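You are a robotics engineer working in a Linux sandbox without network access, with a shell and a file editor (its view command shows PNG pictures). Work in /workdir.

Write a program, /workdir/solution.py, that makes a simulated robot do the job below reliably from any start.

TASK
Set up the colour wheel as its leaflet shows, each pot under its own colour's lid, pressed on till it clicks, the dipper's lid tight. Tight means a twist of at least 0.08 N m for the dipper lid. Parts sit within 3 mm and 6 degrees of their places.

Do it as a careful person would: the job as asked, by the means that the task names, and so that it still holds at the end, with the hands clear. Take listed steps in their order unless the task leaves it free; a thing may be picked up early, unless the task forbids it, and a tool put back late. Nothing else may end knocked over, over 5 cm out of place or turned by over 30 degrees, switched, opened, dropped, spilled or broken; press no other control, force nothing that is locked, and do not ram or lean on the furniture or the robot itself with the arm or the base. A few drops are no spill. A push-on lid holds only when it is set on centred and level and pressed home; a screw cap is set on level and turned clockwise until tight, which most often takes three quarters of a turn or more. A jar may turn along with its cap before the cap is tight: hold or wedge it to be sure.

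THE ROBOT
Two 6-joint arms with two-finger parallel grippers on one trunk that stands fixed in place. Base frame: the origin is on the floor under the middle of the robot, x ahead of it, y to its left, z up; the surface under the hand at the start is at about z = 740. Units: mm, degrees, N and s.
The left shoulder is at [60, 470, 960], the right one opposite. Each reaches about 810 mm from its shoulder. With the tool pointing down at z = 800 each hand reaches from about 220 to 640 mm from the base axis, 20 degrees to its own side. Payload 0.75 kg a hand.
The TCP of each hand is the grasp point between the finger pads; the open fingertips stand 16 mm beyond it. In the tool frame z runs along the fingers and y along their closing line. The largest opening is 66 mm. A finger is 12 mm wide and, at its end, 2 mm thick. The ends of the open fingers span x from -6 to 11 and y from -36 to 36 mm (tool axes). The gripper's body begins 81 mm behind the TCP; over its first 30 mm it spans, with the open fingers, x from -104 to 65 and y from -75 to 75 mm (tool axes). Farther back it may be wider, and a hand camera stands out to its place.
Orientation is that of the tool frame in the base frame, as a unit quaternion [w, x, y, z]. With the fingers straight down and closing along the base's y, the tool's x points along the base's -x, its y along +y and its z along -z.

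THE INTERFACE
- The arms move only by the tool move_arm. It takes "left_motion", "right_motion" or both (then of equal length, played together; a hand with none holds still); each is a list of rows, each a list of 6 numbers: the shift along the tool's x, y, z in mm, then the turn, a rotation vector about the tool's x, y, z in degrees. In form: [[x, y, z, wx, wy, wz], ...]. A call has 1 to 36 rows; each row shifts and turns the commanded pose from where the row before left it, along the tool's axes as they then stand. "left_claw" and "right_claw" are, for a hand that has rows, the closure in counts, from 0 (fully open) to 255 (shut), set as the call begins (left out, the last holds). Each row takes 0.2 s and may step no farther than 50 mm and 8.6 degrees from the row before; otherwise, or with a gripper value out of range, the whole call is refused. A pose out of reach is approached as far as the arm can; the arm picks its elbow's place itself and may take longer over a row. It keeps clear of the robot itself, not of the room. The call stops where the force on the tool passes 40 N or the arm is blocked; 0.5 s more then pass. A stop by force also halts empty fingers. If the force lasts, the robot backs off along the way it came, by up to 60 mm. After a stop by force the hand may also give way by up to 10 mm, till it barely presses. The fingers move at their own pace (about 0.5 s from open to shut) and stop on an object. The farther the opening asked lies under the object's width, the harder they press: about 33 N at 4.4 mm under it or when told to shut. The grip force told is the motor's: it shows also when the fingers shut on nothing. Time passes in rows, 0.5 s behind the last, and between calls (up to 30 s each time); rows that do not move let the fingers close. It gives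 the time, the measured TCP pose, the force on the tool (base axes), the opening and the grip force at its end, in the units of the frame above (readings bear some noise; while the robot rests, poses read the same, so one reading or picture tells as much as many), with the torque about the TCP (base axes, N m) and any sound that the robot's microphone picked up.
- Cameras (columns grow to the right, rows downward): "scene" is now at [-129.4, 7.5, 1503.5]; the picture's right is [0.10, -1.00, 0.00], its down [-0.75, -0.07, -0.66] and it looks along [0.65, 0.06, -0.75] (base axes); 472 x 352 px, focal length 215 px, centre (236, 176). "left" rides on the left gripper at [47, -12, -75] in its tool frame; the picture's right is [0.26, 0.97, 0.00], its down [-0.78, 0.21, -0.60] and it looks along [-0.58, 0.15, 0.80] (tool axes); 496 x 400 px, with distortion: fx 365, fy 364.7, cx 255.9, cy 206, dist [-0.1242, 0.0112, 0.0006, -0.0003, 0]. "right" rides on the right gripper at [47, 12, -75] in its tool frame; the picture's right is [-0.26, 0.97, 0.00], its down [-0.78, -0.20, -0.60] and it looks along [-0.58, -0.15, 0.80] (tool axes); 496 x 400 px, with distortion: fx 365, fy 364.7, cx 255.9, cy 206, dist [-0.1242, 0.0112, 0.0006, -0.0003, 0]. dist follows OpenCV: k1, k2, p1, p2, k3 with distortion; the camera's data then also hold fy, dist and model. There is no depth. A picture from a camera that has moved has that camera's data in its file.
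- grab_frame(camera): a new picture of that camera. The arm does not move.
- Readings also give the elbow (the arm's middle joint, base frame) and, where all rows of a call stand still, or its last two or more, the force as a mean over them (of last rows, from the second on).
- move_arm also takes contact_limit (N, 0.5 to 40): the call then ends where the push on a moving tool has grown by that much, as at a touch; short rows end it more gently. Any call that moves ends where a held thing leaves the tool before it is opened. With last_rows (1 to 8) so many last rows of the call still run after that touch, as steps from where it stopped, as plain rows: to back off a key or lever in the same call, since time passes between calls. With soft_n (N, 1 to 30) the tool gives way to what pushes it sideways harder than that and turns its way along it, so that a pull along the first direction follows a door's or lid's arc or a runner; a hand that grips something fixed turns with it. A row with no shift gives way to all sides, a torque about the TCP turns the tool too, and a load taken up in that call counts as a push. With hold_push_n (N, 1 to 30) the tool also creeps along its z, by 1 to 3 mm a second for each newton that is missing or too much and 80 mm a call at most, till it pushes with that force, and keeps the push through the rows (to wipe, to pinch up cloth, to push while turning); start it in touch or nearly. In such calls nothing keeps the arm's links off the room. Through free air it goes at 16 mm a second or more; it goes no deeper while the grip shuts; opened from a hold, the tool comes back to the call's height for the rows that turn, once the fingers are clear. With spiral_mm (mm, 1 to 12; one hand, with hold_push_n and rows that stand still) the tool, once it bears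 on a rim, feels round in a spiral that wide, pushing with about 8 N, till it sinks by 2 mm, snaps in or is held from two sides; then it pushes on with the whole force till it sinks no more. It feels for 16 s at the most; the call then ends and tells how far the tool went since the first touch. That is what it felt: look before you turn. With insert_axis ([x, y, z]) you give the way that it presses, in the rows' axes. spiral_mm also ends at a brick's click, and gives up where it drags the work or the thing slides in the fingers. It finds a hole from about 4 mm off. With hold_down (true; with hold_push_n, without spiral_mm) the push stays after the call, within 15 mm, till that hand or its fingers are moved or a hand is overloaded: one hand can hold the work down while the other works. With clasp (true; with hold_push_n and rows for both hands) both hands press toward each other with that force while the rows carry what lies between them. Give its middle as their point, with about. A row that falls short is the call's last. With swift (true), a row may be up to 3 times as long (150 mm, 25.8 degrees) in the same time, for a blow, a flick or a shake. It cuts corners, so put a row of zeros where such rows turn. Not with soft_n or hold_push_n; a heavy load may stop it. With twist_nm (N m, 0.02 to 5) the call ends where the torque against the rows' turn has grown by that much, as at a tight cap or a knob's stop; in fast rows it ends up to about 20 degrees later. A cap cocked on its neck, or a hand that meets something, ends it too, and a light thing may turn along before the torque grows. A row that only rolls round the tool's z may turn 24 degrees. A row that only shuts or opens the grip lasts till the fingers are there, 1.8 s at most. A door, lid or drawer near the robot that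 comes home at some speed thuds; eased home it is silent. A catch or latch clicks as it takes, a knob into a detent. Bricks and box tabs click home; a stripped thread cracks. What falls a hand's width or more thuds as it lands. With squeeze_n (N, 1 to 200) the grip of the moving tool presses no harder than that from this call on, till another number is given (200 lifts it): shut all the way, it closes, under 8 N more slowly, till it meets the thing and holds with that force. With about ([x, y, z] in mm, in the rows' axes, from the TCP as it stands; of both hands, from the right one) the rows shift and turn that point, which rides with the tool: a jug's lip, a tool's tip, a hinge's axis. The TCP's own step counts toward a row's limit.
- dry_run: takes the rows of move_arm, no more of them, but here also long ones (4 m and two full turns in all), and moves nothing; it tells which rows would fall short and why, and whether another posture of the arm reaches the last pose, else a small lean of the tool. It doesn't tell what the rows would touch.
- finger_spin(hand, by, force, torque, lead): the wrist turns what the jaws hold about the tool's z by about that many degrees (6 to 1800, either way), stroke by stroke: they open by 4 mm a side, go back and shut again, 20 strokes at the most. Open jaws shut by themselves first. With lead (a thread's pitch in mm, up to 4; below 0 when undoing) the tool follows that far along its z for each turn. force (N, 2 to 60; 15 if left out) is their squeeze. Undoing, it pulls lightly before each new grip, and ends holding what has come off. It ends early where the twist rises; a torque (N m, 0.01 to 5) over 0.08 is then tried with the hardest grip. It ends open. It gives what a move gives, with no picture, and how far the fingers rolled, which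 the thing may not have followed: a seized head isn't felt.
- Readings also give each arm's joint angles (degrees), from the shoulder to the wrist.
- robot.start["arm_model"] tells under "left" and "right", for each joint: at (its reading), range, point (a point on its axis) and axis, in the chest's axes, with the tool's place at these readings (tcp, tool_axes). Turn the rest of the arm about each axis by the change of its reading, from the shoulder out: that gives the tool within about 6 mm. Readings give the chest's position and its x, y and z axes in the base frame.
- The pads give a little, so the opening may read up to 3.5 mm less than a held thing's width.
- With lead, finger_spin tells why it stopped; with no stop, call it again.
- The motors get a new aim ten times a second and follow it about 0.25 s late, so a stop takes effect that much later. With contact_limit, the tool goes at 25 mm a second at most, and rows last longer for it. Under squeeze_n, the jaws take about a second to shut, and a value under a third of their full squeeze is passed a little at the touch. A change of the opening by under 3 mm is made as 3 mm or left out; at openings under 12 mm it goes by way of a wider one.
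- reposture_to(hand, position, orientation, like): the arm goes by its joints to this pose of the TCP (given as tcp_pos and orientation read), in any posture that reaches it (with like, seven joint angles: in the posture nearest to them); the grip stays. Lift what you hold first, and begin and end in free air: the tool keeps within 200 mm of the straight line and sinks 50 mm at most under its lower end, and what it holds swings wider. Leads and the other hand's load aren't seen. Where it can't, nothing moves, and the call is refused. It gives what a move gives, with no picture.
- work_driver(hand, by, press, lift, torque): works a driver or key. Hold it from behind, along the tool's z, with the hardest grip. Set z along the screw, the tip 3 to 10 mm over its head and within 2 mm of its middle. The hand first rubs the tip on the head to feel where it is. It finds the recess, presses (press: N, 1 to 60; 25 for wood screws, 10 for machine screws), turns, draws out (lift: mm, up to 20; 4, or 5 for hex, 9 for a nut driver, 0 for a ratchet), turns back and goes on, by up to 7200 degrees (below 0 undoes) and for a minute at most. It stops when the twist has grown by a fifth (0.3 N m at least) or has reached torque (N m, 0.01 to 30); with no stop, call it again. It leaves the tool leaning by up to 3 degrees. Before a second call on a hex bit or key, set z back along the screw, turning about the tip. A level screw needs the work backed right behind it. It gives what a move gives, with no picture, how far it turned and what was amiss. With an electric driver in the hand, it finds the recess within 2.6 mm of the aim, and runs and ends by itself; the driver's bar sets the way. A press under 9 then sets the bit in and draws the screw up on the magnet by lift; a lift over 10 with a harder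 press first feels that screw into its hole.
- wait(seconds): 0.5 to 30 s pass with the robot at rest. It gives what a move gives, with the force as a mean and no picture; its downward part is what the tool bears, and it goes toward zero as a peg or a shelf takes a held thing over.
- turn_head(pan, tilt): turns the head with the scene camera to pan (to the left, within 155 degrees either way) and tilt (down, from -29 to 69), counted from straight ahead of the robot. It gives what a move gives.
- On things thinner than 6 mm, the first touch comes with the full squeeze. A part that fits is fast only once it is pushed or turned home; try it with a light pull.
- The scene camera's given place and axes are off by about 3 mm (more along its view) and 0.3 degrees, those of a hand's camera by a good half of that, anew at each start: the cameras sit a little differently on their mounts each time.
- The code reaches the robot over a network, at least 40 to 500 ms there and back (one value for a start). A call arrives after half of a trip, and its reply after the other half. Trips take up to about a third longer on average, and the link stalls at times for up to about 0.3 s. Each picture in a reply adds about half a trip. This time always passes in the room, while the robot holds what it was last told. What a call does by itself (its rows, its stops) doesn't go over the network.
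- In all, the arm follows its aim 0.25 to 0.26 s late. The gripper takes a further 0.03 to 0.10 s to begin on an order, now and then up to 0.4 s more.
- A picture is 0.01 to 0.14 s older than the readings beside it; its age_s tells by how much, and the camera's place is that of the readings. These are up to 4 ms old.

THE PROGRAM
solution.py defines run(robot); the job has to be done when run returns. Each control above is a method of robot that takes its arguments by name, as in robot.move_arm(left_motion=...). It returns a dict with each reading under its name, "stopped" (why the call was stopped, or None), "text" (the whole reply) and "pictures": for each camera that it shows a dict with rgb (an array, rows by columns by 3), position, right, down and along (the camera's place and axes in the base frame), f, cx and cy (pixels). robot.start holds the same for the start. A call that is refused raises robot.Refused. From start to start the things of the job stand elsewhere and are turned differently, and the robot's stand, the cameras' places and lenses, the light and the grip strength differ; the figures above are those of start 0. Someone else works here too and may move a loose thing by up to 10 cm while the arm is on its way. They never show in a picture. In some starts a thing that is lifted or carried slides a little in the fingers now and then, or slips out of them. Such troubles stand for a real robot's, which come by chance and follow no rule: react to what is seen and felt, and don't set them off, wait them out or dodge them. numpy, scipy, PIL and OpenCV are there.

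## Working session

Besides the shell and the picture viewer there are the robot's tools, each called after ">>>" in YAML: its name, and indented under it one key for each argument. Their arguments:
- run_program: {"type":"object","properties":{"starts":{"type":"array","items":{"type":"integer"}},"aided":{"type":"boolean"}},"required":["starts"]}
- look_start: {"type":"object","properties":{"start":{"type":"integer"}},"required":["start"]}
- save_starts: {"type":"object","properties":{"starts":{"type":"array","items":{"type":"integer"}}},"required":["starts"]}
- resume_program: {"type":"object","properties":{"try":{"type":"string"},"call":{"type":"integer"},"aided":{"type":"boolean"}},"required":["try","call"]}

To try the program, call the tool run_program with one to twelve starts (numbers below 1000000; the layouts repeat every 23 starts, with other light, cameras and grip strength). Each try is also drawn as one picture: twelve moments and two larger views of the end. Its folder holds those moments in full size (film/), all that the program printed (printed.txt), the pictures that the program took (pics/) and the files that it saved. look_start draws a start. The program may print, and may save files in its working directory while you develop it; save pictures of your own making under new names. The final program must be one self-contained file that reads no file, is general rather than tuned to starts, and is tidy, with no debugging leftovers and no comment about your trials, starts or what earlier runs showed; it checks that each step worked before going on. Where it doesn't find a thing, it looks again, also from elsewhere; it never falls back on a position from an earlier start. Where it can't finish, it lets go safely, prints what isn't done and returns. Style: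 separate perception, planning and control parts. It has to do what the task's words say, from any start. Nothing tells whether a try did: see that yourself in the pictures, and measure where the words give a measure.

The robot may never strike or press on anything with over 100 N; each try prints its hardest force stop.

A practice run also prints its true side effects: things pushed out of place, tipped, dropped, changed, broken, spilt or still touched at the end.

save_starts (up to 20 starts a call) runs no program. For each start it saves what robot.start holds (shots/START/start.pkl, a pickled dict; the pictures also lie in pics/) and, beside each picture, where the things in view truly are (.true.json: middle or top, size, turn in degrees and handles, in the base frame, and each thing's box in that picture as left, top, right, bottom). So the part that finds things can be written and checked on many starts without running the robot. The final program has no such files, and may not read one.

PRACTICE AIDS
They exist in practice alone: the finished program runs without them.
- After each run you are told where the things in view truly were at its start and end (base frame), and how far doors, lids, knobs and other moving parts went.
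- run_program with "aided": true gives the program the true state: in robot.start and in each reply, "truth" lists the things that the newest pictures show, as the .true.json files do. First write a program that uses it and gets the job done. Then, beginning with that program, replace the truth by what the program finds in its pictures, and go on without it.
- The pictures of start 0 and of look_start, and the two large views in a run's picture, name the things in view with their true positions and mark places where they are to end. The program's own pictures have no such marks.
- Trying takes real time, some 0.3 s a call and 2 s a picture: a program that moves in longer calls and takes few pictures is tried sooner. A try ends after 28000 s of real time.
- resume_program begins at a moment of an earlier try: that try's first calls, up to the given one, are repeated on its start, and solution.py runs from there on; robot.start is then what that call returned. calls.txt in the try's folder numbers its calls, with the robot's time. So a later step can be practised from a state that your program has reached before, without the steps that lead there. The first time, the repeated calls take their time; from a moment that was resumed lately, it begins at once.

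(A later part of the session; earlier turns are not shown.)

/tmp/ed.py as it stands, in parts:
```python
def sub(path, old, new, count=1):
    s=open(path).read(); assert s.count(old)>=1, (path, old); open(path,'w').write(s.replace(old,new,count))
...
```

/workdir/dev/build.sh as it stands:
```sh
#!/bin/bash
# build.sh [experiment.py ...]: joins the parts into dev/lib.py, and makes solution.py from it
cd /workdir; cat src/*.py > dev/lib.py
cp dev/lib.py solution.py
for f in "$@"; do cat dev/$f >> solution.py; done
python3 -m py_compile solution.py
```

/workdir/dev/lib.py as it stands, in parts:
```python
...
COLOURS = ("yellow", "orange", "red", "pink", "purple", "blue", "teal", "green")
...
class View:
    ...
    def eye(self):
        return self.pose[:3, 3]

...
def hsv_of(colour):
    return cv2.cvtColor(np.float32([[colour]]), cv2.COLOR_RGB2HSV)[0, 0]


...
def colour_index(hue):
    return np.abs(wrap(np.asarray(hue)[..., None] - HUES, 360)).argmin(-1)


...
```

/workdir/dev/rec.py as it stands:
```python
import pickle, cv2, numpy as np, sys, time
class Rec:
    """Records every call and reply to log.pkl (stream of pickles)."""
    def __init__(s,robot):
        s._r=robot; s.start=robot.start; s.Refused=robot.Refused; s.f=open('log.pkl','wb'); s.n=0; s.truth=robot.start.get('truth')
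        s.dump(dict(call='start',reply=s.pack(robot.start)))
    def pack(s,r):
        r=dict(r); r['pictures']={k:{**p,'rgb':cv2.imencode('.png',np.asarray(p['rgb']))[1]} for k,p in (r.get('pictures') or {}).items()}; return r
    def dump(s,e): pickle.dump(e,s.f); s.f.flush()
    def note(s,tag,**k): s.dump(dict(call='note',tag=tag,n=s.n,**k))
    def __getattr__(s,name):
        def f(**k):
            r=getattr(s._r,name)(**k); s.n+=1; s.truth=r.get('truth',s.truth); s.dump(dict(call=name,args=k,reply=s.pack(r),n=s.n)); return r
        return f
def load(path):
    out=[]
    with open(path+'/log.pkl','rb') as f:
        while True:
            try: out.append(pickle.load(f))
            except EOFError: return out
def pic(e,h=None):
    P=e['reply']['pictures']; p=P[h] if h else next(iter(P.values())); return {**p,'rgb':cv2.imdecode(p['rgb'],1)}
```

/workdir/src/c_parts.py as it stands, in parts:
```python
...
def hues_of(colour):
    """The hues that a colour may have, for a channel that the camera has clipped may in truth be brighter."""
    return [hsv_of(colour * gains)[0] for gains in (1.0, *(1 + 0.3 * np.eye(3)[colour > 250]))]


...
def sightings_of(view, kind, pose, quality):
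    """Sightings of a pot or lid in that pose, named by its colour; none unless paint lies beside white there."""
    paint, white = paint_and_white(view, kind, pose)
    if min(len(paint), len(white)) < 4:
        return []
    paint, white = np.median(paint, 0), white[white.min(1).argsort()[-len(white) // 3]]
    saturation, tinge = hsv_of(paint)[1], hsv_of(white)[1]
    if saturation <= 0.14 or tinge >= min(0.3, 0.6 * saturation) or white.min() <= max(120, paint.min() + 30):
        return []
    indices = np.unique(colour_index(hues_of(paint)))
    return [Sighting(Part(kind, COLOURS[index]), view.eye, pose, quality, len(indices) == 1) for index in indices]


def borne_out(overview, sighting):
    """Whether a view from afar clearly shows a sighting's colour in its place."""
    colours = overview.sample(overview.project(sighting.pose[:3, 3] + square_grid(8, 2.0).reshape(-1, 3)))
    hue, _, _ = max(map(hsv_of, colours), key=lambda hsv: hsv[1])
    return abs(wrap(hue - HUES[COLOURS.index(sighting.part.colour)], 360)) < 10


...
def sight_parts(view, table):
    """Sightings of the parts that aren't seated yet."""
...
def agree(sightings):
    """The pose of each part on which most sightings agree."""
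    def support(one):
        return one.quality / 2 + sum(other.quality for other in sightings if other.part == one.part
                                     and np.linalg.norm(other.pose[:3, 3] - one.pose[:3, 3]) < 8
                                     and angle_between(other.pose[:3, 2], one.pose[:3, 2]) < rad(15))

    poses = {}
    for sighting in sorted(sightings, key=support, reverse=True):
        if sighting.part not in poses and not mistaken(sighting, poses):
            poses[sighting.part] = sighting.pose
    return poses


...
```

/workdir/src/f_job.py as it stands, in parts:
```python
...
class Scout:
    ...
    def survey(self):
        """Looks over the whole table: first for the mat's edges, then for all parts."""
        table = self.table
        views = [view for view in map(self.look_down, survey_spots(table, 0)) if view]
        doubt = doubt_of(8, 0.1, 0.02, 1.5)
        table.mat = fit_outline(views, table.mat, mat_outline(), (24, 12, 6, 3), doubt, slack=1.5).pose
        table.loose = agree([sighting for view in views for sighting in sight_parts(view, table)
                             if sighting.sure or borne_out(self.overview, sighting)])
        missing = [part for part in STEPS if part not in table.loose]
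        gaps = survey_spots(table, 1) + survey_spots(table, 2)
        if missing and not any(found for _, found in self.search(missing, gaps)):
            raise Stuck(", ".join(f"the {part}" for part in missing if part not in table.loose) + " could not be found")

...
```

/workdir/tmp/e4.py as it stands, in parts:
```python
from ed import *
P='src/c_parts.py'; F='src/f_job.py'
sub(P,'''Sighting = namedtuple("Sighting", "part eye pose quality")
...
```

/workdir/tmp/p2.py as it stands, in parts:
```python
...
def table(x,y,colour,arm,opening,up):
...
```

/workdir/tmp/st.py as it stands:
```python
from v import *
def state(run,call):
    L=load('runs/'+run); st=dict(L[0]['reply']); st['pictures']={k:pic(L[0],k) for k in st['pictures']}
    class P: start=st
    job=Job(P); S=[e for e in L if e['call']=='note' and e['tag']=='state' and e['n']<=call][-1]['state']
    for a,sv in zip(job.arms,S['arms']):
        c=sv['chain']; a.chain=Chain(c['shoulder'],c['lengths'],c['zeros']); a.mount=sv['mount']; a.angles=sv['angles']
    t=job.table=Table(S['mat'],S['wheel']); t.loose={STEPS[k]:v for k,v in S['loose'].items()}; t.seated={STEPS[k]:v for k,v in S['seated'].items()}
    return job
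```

```bash
cd /workdir && cat tmp/s5.py; echo ------; cat tmp/s1.py; echo -----; ls -t tmp | head -20; cat dev/hook.py dev/x_sv.py
```

```text
from st import *
import glob,pickle,os,collections
R=pickle.load(open('tmp/cols.pkl','rb'))
for c in COLOURS:
    print(c,dict(collections.Counter('/'.join(COLOURS[i] for i in np.unique(colour_index(hues_of(x[5])))) for x in R if x[3]==c and x[4])))
cnt=collections.Counter()
for run in sorted(glob.glob('runs/0[345]*_start*')):
    if not os.path.exists(run+'/log.pkl'): continue
    r=int(run[5:8]); s=int(run.split('start')[1])
    if r not in (33,37,38,41,42,43,50): continue
    L=load(run); S=[e for e in L if e['call']=='note' and e['tag']=='state']
    if not S: continue
    S=S[0]; t=Table(S['state']['mat'],S['state']['wheel']); T=layout(s%23)
    p=pic([e for e in L if e['call']=='grab_frame' and 'scene' in e['reply']['pictures']][-1],'scene'); head=View(p,camera_pose(p))
    V=[]
    for p,e in zip(L,L[1:]):
        if e['call']=='note' and 'camera' in e and p['call']=='grab_frame' and e['tag']=='look_down' and e['n']<=S['n'] and len(V)<15:
            v=View(pic(p),e['camera']); v.hide_fingers(e['tool'],e['opening']); V.append(v)
    Sg=[x for v in V for x in sight_painted(v,t)]
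    for x in Sg:
        if not x.sure:
            right=x.part in T.loose and np.linalg.norm(T.loose[x.part][:2,3]-x.pose[:2,3])<20
            cnt[(x.part.colour,'right' if right else 'wrong',bool(borne_out(head,x)))]+=1
            if not right and borne_out(head,x) and x.part in T.loose: print('  ?',run,x.part,x.pose[:3,3],T.loose[x.part][:3,3])
    A=agree([x for x in Sg if x.sure or borne_out(head,x)])
    old={STEPS[k]:v for k,v in S['state']['loose'].items()}
    msg=[(str(p),'missing' if p not in A else A[p][:2,3].round(),old[p][:2,3].round() if p in old else None) for p in STEPS[2:] if p not in A or p not in old or np.linalg.norm(A[p][:3,3]-old[p][:3,3])>6]
    if msg: print(run,msg,flush=True)
print(sorted(cnt.items()))
------
from st import *
import lib
run=sys.argv[1]; P=np.array(eval(sys.argv[2]),float)
L=load('runs/'+run); S=[e for e in L if e['call']=='note' and e['tag']=='state'][0]; t=Table(S['state']['mat'],S['state']['wheel'])
ims=[]
for v in shots('runs/'+run):
    if v.tag!='look_down' or v.n>S['n']: continue
    px=v.project(P[None])[0]
    if not(-20<px[0]<516 and -20<px[1]<420): continue
    s=[x for x in sight_parts(v,t) if np.linalg.norm(x.pose[:2,3]-P[:2])<20]
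    print(v.n,px,'open',v.shows(P[None])[0],'dist %.0f'%np.linalg.norm(v.eye-P),[(str(x.part),round(x.quality,2)) for x in s])
    ims.append(crop(v,P,45,3,label=str(v.n)))
mont(ims,'tmp/o.png',5)
-----
s5.py
e4.py
o.png
s4.py
cols2.pkl
s3.py
cols.pkl
s2.py
o2.png
o1.png
s1.py
e3.py
call.txt
c1.txt
c0.txt
e2.py
r3.py
e1.py
r2.py
rescue.pkl


import sys, time, pickle, functools, traceback
sys.path.insert(0, '/workdir/dev')
from rec import Rec
np.set_printoptions(precision=1, suppress=True, linewidth=200)
TAG = ['']
ROBOT = [None]
TRACE = open('trace.txt', 'w', buffering=1)
DEPTH = [0]
def log(*a): print('%4d' % ROBOT[0].n, ' ' * DEPTH[0], *a, file=TRACE)
_view = Arm.view
def _logged_view(self, picture=None):
    v = _view(self, picture)
    self.robot.note(TAG[0] or sys._getframe(1).f_code.co_name, hand=self.hand, camera=v.pose, tool=self.pose, opening=self.opening)
    return v
Arm.view = _logged_view

def part_named(name):
    if name == 'water dipper': return THE_DIPPER
    if name == 'dipper lid': return THE_CAP
    w = name.split()
    if name.endswith('paint pot'): return Part(POT, w[0])
    if name.endswith('pot lid'): return Part(LID, w[0])

def true_pose(e):
    p = part_named(e['name']); t = rad(e['tilt']); ax = np.array([-np.sin(t), 0, np.cos(t)])
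    c = np.array(e['centre'], float)
    if t < 0.05: return frame(turn_z(rad(e['yaw'])), [c[0], c[1], e['foot_top_z'][0] + p.kind.height])
    return stance(c + ax * p.kind.height / 2, ax)

def show(x):
    if isinstance(x, Arm): return x.hand[0].upper()
    if isinstance(x, Part): return str(x)
    if isinstance(x, Kind): return x.name
    if isinstance(x, Move): return 'Move(%.1f %s lean %s goal %s)' % (x.cost, show(x.arm), x.arm and round(np.degrees(np.arccos(-x.grasp[2, 2])) * np.sign(x.grasp[2, 0] * -1)), show(x.goal))
    if isinstance(x, np.ndarray) and x.shape == (4, 4): return '%s<%.1f@%.0f' % (x[:3, 3], np.degrees(tilt_of(x)), np.degrees(heading(x[:3, 2])))
    if isinstance(x, (float, np.floating)): return '%.2f' % x
    if isinstance(x, tuple): return '(' + ' '.join(show(y) for y in x) + ')'
    if isinstance(x, (View, Table, list, Scout)): return ''
    return str(x)

def truth_of(part):
    return [(e['centre'], e['tilt'], e['yaw']) for e in ROBOT[0].truth or [] if part_named(e['name']) == part]

def traced(f, enter=True):
    @functools.wraps(f)
    def g(*a, **k):
        head = f.__name__ + ' ' + ' '.join(filter(None, (show(x) for x in a)))
        if enter: log('>', head); DEPTH[0] += 1
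        try: r = f(*a, **k)
        finally: DEPTH[0] -= enter
        log('<', f.__name__ if enter else head, '=', show(r), *(truth_of(a[1 + (f.__name__ == 'find_pose')]) if f.__name__ in ('recognise', 'find_pose') else ()))
        return r
    return g

for name in ('install', 'carry', 'make_room', 'seat', 'set_down', 'screw', 'press', 'survey', 'calibrate_both', 'drag_wheel', 'review', 'turn_over'):
    if hasattr(Job, name): setattr(Job, name, traced(getattr(Job, name)))
for name in ('pick', 'hover', 'lower', 'inspect', 'stroke', 'find_wheel', 'locate', 'locate_foot', 'locate_closely', 'locate_lying_dipper', 'insert', 'check_seat', 'let_go'):
    if hasattr(Job, name): setattr(Job, name, traced(getattr(Job, name), False))
recognise, orient_dipper, find_pose = traced(recognise, False), traced(orient_dipper, False), traced(find_pose, False)
_traces_of = traces_of
def traces_of(view, table, part):
    r = _traces_of(view, table, part); log('traces', len(r), *truth_of(part)); return r
Arm.settle = traced(Arm.settle, False)
_held = recognise_held
def recognise_held(view, part, tool, guess):
    r = _held(view, part, tool, guess); log('< recognise', part, show(guess), '=', show(r), *truth_of(part)); return r
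_wiggle = Job.wiggle
def _logged_wiggle(self, arm, tool, steps):
    _wiggle(self, arm, tool, steps); log('< wiggled = %.2f' % (arm.pose[2, 3] - tool[2, 3]))
Job.wiggle = _logged_wiggle
_plan_move = plan_move
def plan_move(arms, table, part, direct=True):
    m = _plan_move(arms, table, part, direct); log('plan', str(part), show(table.loose[part]), show(m)); return m
_take = Arm._take
def _logged_take(self, reply):
    _take(self, reply)
    if reply.get('stopped') or reply.get('heard'): log('!!', self.hand, reply.get('stopped'), reply.get('heard'), self.pose[:3, 3], reply[self.hand + '_force'], reply[self.hand + '_moment'], self.opening)
Arm._take = _logged_take
_slip = Slipped.__init__
def _logged_slip(self, *a):
    _slip(self, *a); log('SLIP')
Slipped.__init__ = _logged_slip
_update = Scout.update_wheel
def _logged_update(self, *a, **k):
    old = self.table.wheel; ok = _update(self, *a, **k)
    log('wheel', ok, step_between(old, self.table.wheel)[:3], '%.1f' % np.degrees(step_between(old, self.table.wheel)[5])); return ok
Scout.update_wheel = _logged_update

def snapshot(job):
    state = {k: v for k, v in job.__dict__.items() if k not in ('robot', 'arms', 'out', 'table')}
    arms = [{k: (v.__dict__ if isinstance(v, Chain) else v) for k, v in a.__dict__.items() if k not in ('robot', 'reply', 'load')} for a in job.arms]
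    t = job.table
    return dict(arms=arms, out=[a.hand for a in job.out], done=[STEPS.index(p) for p in job.done], mat=t.mat, wheel=t.wheel,
                loose={STEPS.index(p): v for p, v in t.loose.items()}, seated={STEPS.index(p): v for p, v in t.seated.items()})
_carry = Job.carry
def _saved_carry(self, part, *a, **k):
    self.robot.note('state', part=STEPS.index(part), state=snapshot(self)); return _carry(self, part, *a, **k)
Job.carry = _saved_carry

_run = run
def run(robot):
    ROBOT[0] = robot = Rec(robot)
    t0 = time.process_time()
    try: _run(robot)
    except Exception: log(traceback.format_exc()); print(traceback.format_exc()[-600:])
    print('calls', robot.n, 'cpu %.0f' % (time.process_time() - t0))

_examine = Scout.examine
def _saved_examine(self, part, point, views):
    self.robot.note('examine', part=STEPS.index(part), point=point, count=len(views), truth=truth_of(part), state=snapshot(self)); return _examine(self, part, point, views)
Scout.examine = _saved_examine

def _run(robot):
    job = Job(robot)
    try:
        job.find_table(); job.calibrate_both(); job.survey()
    except Stuck as e: print('stuck', e)
    robot.note('state', part=0, state=snapshot(job))
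    for p in STEPS: log('loose', str(p), show(job.table.loose.get(p)))
```

```bash
cd /workdir && cat > tmp/s6.py <<'E'
from st import *
import pickle,collections
R=pickle.load(open('tmp/cols.pkl','rb'))
print(R[0])
for g in (0.0,0.1,0.15,0.2,0.25,0.3):
    def hues(colour): return [hsv_of(colour * gains)[0] for gains in (1.0, *(1 + g * np.eye(3)[colour > 250]))]
    print('gain',g)
    for c in COLOURS:
        d=dict(collections.Counter('/'.join(COLOURS[i] for i in np.unique(colour_index(hues(x[5])))) for x in R if x[3]==c and x[4]))
        if len(d)>1: print('   ',c,d)
for x in R:
    if x[4] and x[3]!=x[4]: print(x[:6], hsv_of(x[5]))
E
python3 tmp/s6.py
```

```text
('033_start27', 50, 'pot', 'yellow', 'yellow', array([254.51, 254.62, 102.2 ], dtype=float32), array([373.44, 274.81, 774.  ]), np.float32(167.49406))
gain 0.0
    orange {'orange': 380, 'yellow': 10}
    red {'red': 400, 'orange': 1}
gain 0.1
    yellow {'yellow': 306, 'yellow/orange/green': 2, 'yellow/orange': 1, 'yellow/green': 4}
    orange {'orange': 380, 'yellow/orange': 3, 'yellow/green': 1, 'yellow': 6}
    red {'red': 400, 'orange/red': 1}
    pink {'pink': 365, 'pink/purple': 12, 'red/pink': 7}
    purple {'purple': 395, 'pink/purple': 1}
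gain 0.15
    yellow {'yellow': 294, 'yellow/green': 12, 'yellow/orange/green': 6, 'yellow/orange': 1}
    orange {'orange': 380, 'yellow/orange': 3, 'yellow/orange/green': 3, 'yellow': 4}
    red {'red': 400, 'orange/red': 1}
    pink {'pink': 361, 'pink/purple': 12, 'red/pink': 11}
    purple {'purple': 395, 'pink/purple': 1}
gain 0.2
    yellow {'yellow': 264, 'yellow/green': 31, 'yellow/orange/green': 17, 'yellow/orange': 1}
    orange {'orange': 380, 'yellow/orange': 4, 'yellow/orange/green': 3, 'yellow': 1, 'yellow/green': 2}
    red {'red': 400, 'orange/red': 1}
    pink {'pink': 350, 'pink/purple': 12, 'red/pink': 22}
    purple {'purple': 395, 'pink/purple': 1}
gain 0.25
    yellow {'yellow': 224, 'yellow/green': 53, 'yellow/orange/green': 30, 'yellow/orange': 6}
    orange {'orange': 380, 'yellow/orange': 5, 'yellow/orange/green': 5}
    red {'red': 400, 'orange/red': 1}
    pink {'pink': 338, 'red/pink': 34, 'pink/purple': 12}
    purple {'purple': 394, 'purple/blue': 1, 'pink/purple': 1}
gain 0.3
    yellow {'yellow/green': 50, 'yellow/orange/green': 61, 'yellow': 160, 'yellow/orange': 42}
    orange {'orange': 380, 'yellow/orange': 5, 'yellow/orange/green': 5}
    red {'red': 400, 'orange/red': 1}
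    pink {'pink': 324, 'red/pink': 48, 'pink/purple': 12}
    purple {'purple': 394, 'purple/blue': 1, 'pink/purple': 1}
    teal {'teal': 205, 'blue/teal': 2}
('041_start160', 52, 'pot', 'red', 'orange', array([254.9 , 206.25, 194.28], dtype=float32)) [ 11.85   0.24 254.9 ]
('042_start167', 72, 'lid', 'orange', 'yellow', array([254.73, 235.78, 175.38], dtype=float32)) [ 45.67   0.31 254.73]
('042_start167', 78, 'lid', 'orange', 'yellow', array([254.48, 230.69, 180.82], dtype=float32)) [ 40.62   0.29 254.48]
('050_start173', 68, 'pot', 'orange', 'yellow', array([254.88, 213.06, 109.89], dtype=float32)) [ 42.7    0.57 254.88]
('050_start173', 76, 'lid', 'orange', 'yellow', array([254.74, 254.91, 197.74], dtype=float32)) [ 60.18   0.22 254.91]
('050_start173', 78, 'lid', 'orange', 'yellow', array([254.91, 254.84, 197.09], dtype=float32)) [ 59.92   0.23 254.91]
('050_start173', 94, 'lid', 'orange', 'yellow', array([254.71, 254.88, 193.51], dtype=float32)) [ 60.16   0.24 254.88]
('050_start173', 104, 'pot', 'orange', 'yellow', array([254.56, 237.63, 120.92], dtype=float32)) [ 52.4    0.52 254.56]
('050_start173', 144, 'pot', 'orange', 'yellow', array([254.55, 239.1 , 129.41], dtype=float32)) [ 52.59   0.49 254.55]
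('050_start173', 158, 'lid', 'orange', 'yellow', array([254.84, 252.05, 156.91], dtype=float32)) [ 58.29   0.38 254.84]
('050_start173', 160, 'lid', 'orange', 'yellow', array([254.85, 254.7 , 160.06], dtype=float32)) [ 59.9    0.37 254.85]
```

```bash
cd /workdir && cat tmp/ed.py && cat > tmp/e12.py <<'E'
from ed import *
sub('src/c_parts.py', """    indices = np.unique(colour_index(hues_of(paint)))
""", """    indices = dict.fromkeys(colour_index(hues_of(paint)))
""")
sub('src/c_parts.py', '''    """The pose of each part on which most sightings agree."""''', '''    """The pose of each part on which most sightings agree; those of doubtful colour only fill the gaps."""''')
sub('src/c_parts.py', """    for sighting in sorted(sightings, key=support, reverse=True):
""", """    for sighting in sorted(sightings, key=lambda one: (one.sure, support(one)), reverse=True):
""")
sub('src/f_job.py', """        table.loose = agree([sighting for view in views for sighting in sight_parts(view, table)
                             if sighting.sure or borne_out(self.overview, sighting)])
""", """        table.loose = agree([sighting._replace(sure=sighting.sure or borne_out(self.overview, sighting))
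                             for view in views for sighting in sight_parts(view, table)])
""")
E
PYTHONPATH=tmp python3 tmp/e12.py && dev/build.sh hook.py && sed -e 's/^    A=agree.*/    A=agree([x._replace(sure=bool(x.sure or borne_out(head,x))) for x in Sg])/' -e 's/if r not in (33,37,38,41,42,43,50): continue/if r not in (33,37,38,41,42,43,50) or s%2!=int(sys.argv[1]): continue/' tmp/s5.py > tmp/s7.py && (python3 tmp/s7.py 0 > tmp/a0.txt 2>&1 & python3 tmp/s7.py 1 > tmp/a1.txt 2>&1; wait; tail -n +9 tmp/a0.txt tmp/a1.txt)
```

```text
def sub(path, old, new, count=1):
    s=open(path).read(); assert s.count(old)>=1, (path, old); open(path,'w').write(s.replace(old,new,count))
def between(path, start, end, new):
    s=open(path).read(); a=s.index(start); b=s.index(end,a) if end else len(s); open(path,'w').write(s[:a]+new+s[b:])
==> tmp/a0.txt <==
runs/033_start44 [('pink lid', 'missing', array([278., -47.]))]
runs/041_start156 [('blue lid', 'missing', array([ 270., -119.]))]
runs/042_start170 [('teal lid', 'missing', array([ 277., -103.]))]
[(('blue', 'wrong', False), 2), (('green', 'wrong', False), 72), (('orange', 'right', True), 2), (('orange', 'wrong', False), 68), (('pink', 'right', False), 16), (('pink', 'right', True), 14), (('purple', 'wrong', False), 1), (('red', 'wrong', False), 29), (('teal', 'right', True), 1), (('teal', 'wrong', True), 1), (('yellow', 'right', False), 1), (('yellow', 'right', True), 98), (('yellow', 'wrong', False), 2), (('yellow', 'wrong', True), 2)]

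==> tmp/a1.txt <==
runs/037_start133 [('blue lid', 'missing', array([ 271., -118.]))]
runs/038_start147 [('teal lid', 'missing', array([ 277., -102.]))]
runs/041_start159 [('pink lid', 'missing', array([279., -46.]))]
runs/042_start167 [('yellow lid', array([ 299., -398.]), array([ 431., -482.]))]
  ? runs/050_start173 orange lid [598.59  95.22 761.97] [ 278. -378.  750.]
runs/050_start173 [('orange lid', array([ 278., -379.]), None)]
[(('blue', 'wrong', False), 1), (('green', 'wrong', False), 68), (('orange', 'right', True), 4), (('orange', 'wrong', False), 62), (('orange', 'wrong', True), 1), (('pink', 'right', False), 11), (('pink', 'right', True), 15), (('pink', 'wrong', False), 1), (('purple', 'right', True), 2), (('purple', 'wrong', False), 4), (('red', 'wrong', False), 22), (('yellow', 'right', False), 2), (('yellow', 'right', True), 81), (('yellow', 'wrong', False), 5), (('yellow', 'wrong', True), 4)]
```

```bash
cd /workdir && dev/build.sh hook.py && cp -r src src_bak_051 && tail -3 solution.py && awk 'length>120' dev/lib.py | wc -l
```

```text
def _saved_examine(self, part, point, views):
    self.robot.note('examine', part=STEPS.index(part), point=point, count=len(views), truth=truth_of(part), state=snapshot(self)); return _examine(self, part, point, views)
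Scout.examine = _saved_examine
0
```

>>> run_program:
  starts: [173,167]

```text
start 173: the program ran to its end; ended at 1459 s after 784 calls; force stops 0; side effects: none; picture: runs/051_start173/film.png
truly, at the start (base frame, mm): colour wheel disc middle [518.0, -140.0, 760.0], turned -91.0 degrees; yellow paint pot middle [417.0, 204.0, 769.0], turned -29.0 degrees; orange paint pot middle [582.0, 76.0, 769.0], turned 145.0 degrees; red paint pot middle [344.0, 48.0, 757.0], turned 93.0 degrees; pink paint pot middle [655.0, -189.0, 769.0], turned 99.0 degrees; purple paint pot middle [358.0, -216.0, 757.0], turned -125.0 degrees; blue paint pot middle [501.0, 87.0, 769.0], turned -21.0 degrees; teal paint pot middle [479.0, 3.0, 769.0], turned -156.0 degrees; green paint pot middle [354.0, 103.0, 757.0], turned -132.0 degrees; water dipper middle [539.0, 238.0, 777.0], turned 121.0 degrees; yellow pot lid middle [459.0, -513.0, 757.0], turned -15.0 degrees; orange pot lid middle [278.0, -378.0, 745.0], turned 125.0 degrees; red pot lid middle [672.0, -290.0, 757.0], turned -167.0 degrees; pink pot lid middle [407.0, -293.0, 757.0], turned 177.0 degrees; purple pot lid middle [561.0, -347.0, 757.0], turned -58.0 degrees; blue pot lid middle [346.0, -310.0, 745.0], turned -23.0 degrees
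truly, at the end (base frame, mm): colour wheel disc middle [518.0, -140.0, 760.0], turned -91.0 degrees; yellow paint pot middle [586.0, -142.0, 774.0], turned -93.0 degrees; orange paint pot middle [565.0, -189.0, 774.0], turned 33.0 degrees; red paint pot middle [516.0, -208.0, 774.0], turned 62.0 degrees; pink paint pot middle [469.0, -187.0, 774.0], turned 118.0 degrees; purple paint pot middle [449.0, -139.0, 774.0], turned -126.0 degrees; blue paint pot middle [471.0, -91.0, 774.0], turned -74.0 degrees; teal paint pot middle [519.0, -72.0, 774.0], turned -148.0 degrees; green paint pot middle [567.0, -93.0, 774.0], turned -172.0 degrees; water dipper middle [518.0, -140.0, 782.0], turned 30.0 degrees; yellow pot lid middle [586.0, -142.0, 790.0], turned -28.0 degrees; orange pot lid middle [565.0, -189.0, 790.0], turned 24.0 degrees; red pot lid middle [516.0, -208.0, 790.0], turned -160.0 degrees; pink pot lid middle [469.0, -187.0, 790.0], turned -155.0 degrees; purple pot lid middle [449.0, -139.0, 790.0], turned -31.0 degrees; blue pot lid middle [471.0, -91.0, 790.0], turned -5.0 degrees
calls 784 cpu 63

start 167: the program ran to its end; ended at 1396 s after 774 calls; force stops 0; side effects: none; picture: runs/051_start167/film.png
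truly, at the start (base frame, mm): colour wheel disc middle [510.0, -140.0, 760.0], turned -90.0 degrees; yellow paint pot middle [492.0, 171.0, 769.0], turned 1.0 degrees; orange paint pot middle [655.0, -197.0, 769.0], turned 30.0 degrees; red paint pot middle [490.0, 28.0, 769.0], turned 175.0 degrees; pink paint pot middle [666.0, -128.0, 769.0], turned -123.0 degrees; purple paint pot middle [371.0, 69.0, 757.0], turned 179.0 degrees; blue paint pot middle [397.0, 224.0, 769.0], turned 97.0 degrees; teal paint pot middle [469.0, 223.0, 769.0], turned 125.0 degrees; green paint pot middle [361.0, 162.0, 757.0], turned -167.0 degrees; water dipper middle [572.0, 234.0, 777.0], turned 92.0 degrees; yellow pot lid middle [299.0, -397.0, 745.0], turned -94.0 degrees; orange pot lid middle [431.0, -482.0, 757.0], turned 75.0 degrees; red pot lid middle [594.0, -363.0, 757.0], turned 113.0 degrees; pink pot lid middle [460.0, -282.0, 757.0], turned -34.0 degrees; purple pot lid middle [655.0, -261.0, 757.0], turned -136.0 degrees; blue pot lid middle [338.0, -246.0, 745.0], turned -158.0 degrees
truly, at the end (base frame, mm): colour wheel disc middle [510.0, -140.0, 760.0], turned -90.0 degrees; yellow paint pot middle [578.0, -140.0, 774.0], turned -51.0 degrees; red paint pot middle [510.0, -208.0, 774.0], turned 147.0 degrees; pink paint pot middle [463.0, -188.0, 774.0], turned -84.0 degrees; purple paint pot middle [443.0, -140.0, 774.0], turned 140.0 degrees; blue paint pot middle [462.0, -91.0, 774.0], turned 127.0 degrees; teal paint pot middle [511.0, -72.0, 774.0], turned 95.0 degrees; green paint pot middle [558.0, -91.0, 774.0], turned 173.0 degrees; water dipper middle [510.0, -140.0, 782.0], turned 28.0 degrees; yellow pot lid middle [578.0, -140.0, 790.0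], turned -163.0 degrees; orange pot lid middle [558.0, -188.0, 790.0], turned 105.0 degrees; red pot lid middle [510.0, -208.0, 790.0], turned 133.0 degrees; pink pot lid middle [463.0, -188.0, 790.0], turned -32.0 degrees; purple pot lid middle [443.0, -140.0, 790.0], turned -118.0 degrees; blue pot lid middle [462.0, -91.0, 790.0], turned -147.0 degrees; teal pot lid middle [511.0, -72.0, 790.0], turned -79.0 degrees
calls 774 cpu 54
```

View /workdir/runs/051_start173/film.png

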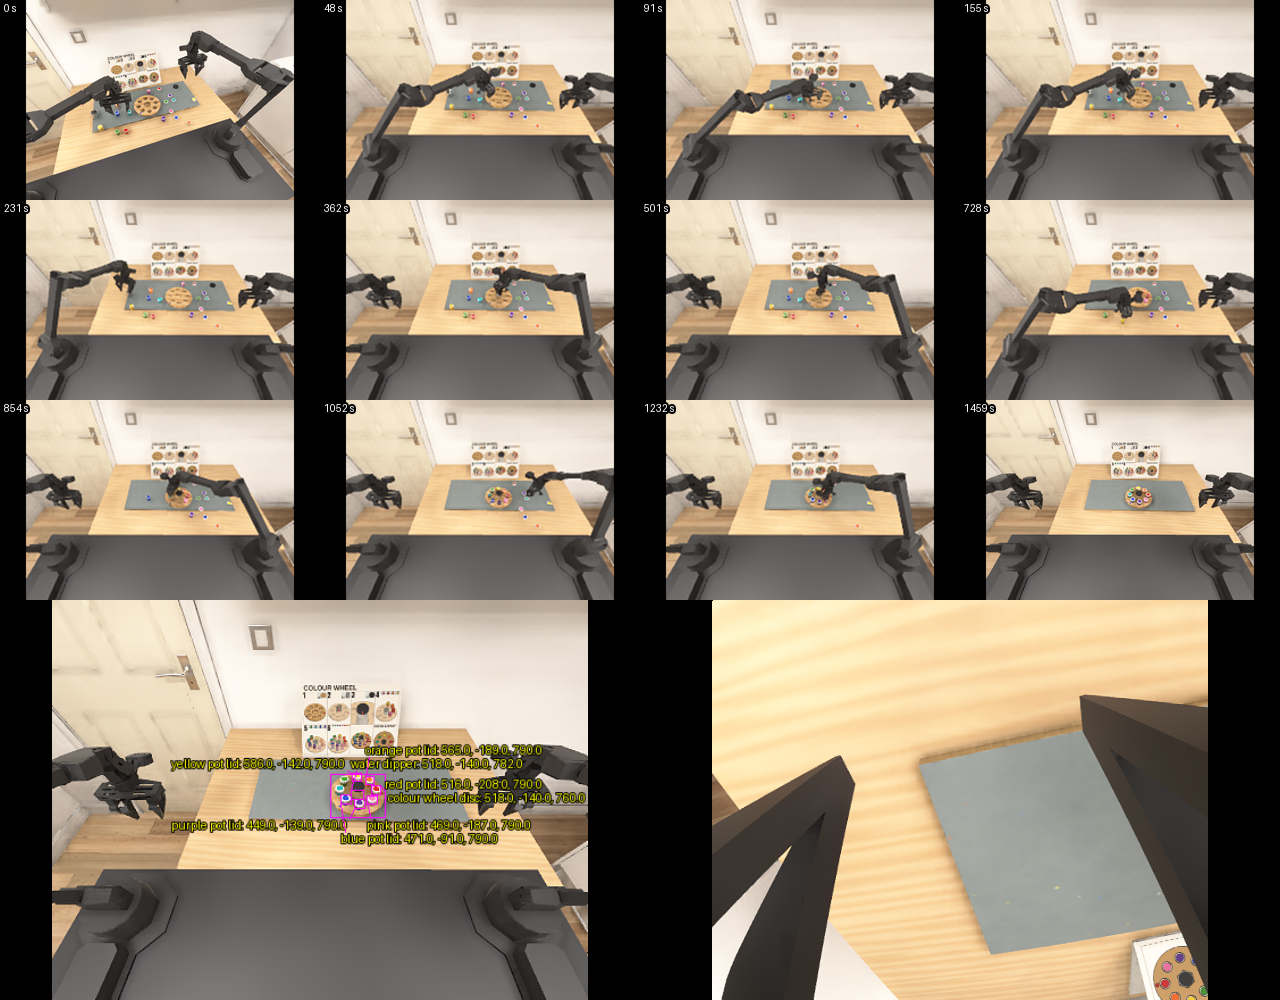

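```bash
cd /workdir && ls runs/051_start173 runs/051_start173/film && cat tmp/sum.py && cat tmp/mont.py
```

```text
runs/051_start173:
calls.txt
film
film.png
log.pkl
pics
printed.txt
solution.py
trace.txt

runs/051_start173/film:
00_0s.png
01_48s.png
02_91s.png
03_155s.png
04_231s.png
05_362s.png
06_501s.png
07_728s.png
08_854s.png
09_1052s.png
10_1232s.png
11_1459s.png
import sys,re
def summ(run,parts=None):
    cur=None; out=[]
    for l in open('runs/%s/trace.txt'%run):
        n=l[:5].strip(); s=l[5:].strip()
        if s.startswith('> install'): out.append('\n%s %s:'%(n,s[10:]))
        elif s.startswith('plan'):
            m=re.search(r'Move\((\S+) (\S+) lean (\S+) goal (\S+)',s); out.append('P(%s,%s,%s%s)'%(m[1],m[2],m[3],'' if m[4].startswith('None') else ',via'))
        elif s.startswith('< lower'): out.append('low %s'%s.split('= ')[1])
        elif s.startswith('< wiggle'): out.append('WIG %s'%s.split('= ')[1])
        elif s.startswith('< settle') and 0: out.append(s.split('= ')[1])
        elif s.startswith('< stroke'): out.append('s'+s.split('= ')[1][0])
        elif s.startswith('!!'): out.append('!'+' '.join(s.split()[2:5])[:30].replace('None ','').split('[')[0])
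        elif re.match(r'< (pick|insert|inspect|check_seat|press|screw|seat|locate|review)',s) and s.endswith('False'): out.append(s.split()[1].upper()+'-NO')
        elif re.match(r'[<>] (find_wheel|make_room|drag_wheel|turn_over|review)',s) and not (s[0]=='<' and 'find_wheel' not in s): out.append(s.split()[1].upper())
        elif s.startswith('< triangulate'): out.append('TRI'+('-NO' if '= None' in s else ''))
        elif s.startswith('SLIP') or s.startswith('note'): out.append(s)
        elif 'Traceback' in l: out.append('CRASH')
    text=' '.join(out).replace('!stopped in row ','').replace('!snap','')
    if BRIEF: text='\n'.join(l for l in text.split('\n') if re.search('NO|SLIP|CRASH|TRI|DRAG|TURN|ROOM|note|!|.FIND',l) or l.count('low')>1+l.count('via'))
    print(run,text)
BRIEF=sys.argv[1]=='-b'
for r in sys.argv[1+BRIEF:]: summ(r.replace('runs/',''))
import sys, cv2, numpy as np
def mont(files, out, cols=3, scale=1.0, crop=None, label=True):
    ims=[]
    for f in files:
        im=cv2.imread(f) if isinstance(f,str) else f
        if crop: im=im[crop[1]:crop[3],crop[0]:crop[2]]
        im=cv2.resize(im,None,fx=scale,fy=scale,interpolation=cv2.INTER_CUBIC)
        if label and isinstance(f,str):
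            cv2.putText(im,'/'.join(f.split('/')[-3::2]),(3,12),0,0.4,(0,0,255),1)
        ims.append(im)
    h=max(i.shape[0] for i in ims); w=max(i.shape[1] for i in ims)
    rows=(len(ims)+cols-1)//cols
    M=np.zeros((rows*h,cols*w,3),np.uint8)
    for k,i in enumerate(ims):
        r,c=divmod(k,cols); M[r*h:r*h+i.shape[0],c*w:c*w+i.shape[1]]=i
    cv2.imwrite(out,M)
if __name__=='__main__':
    mont(sys.argv[4:],sys.argv[1],int(sys.argv[2]),float(sys.argv[3]))
```

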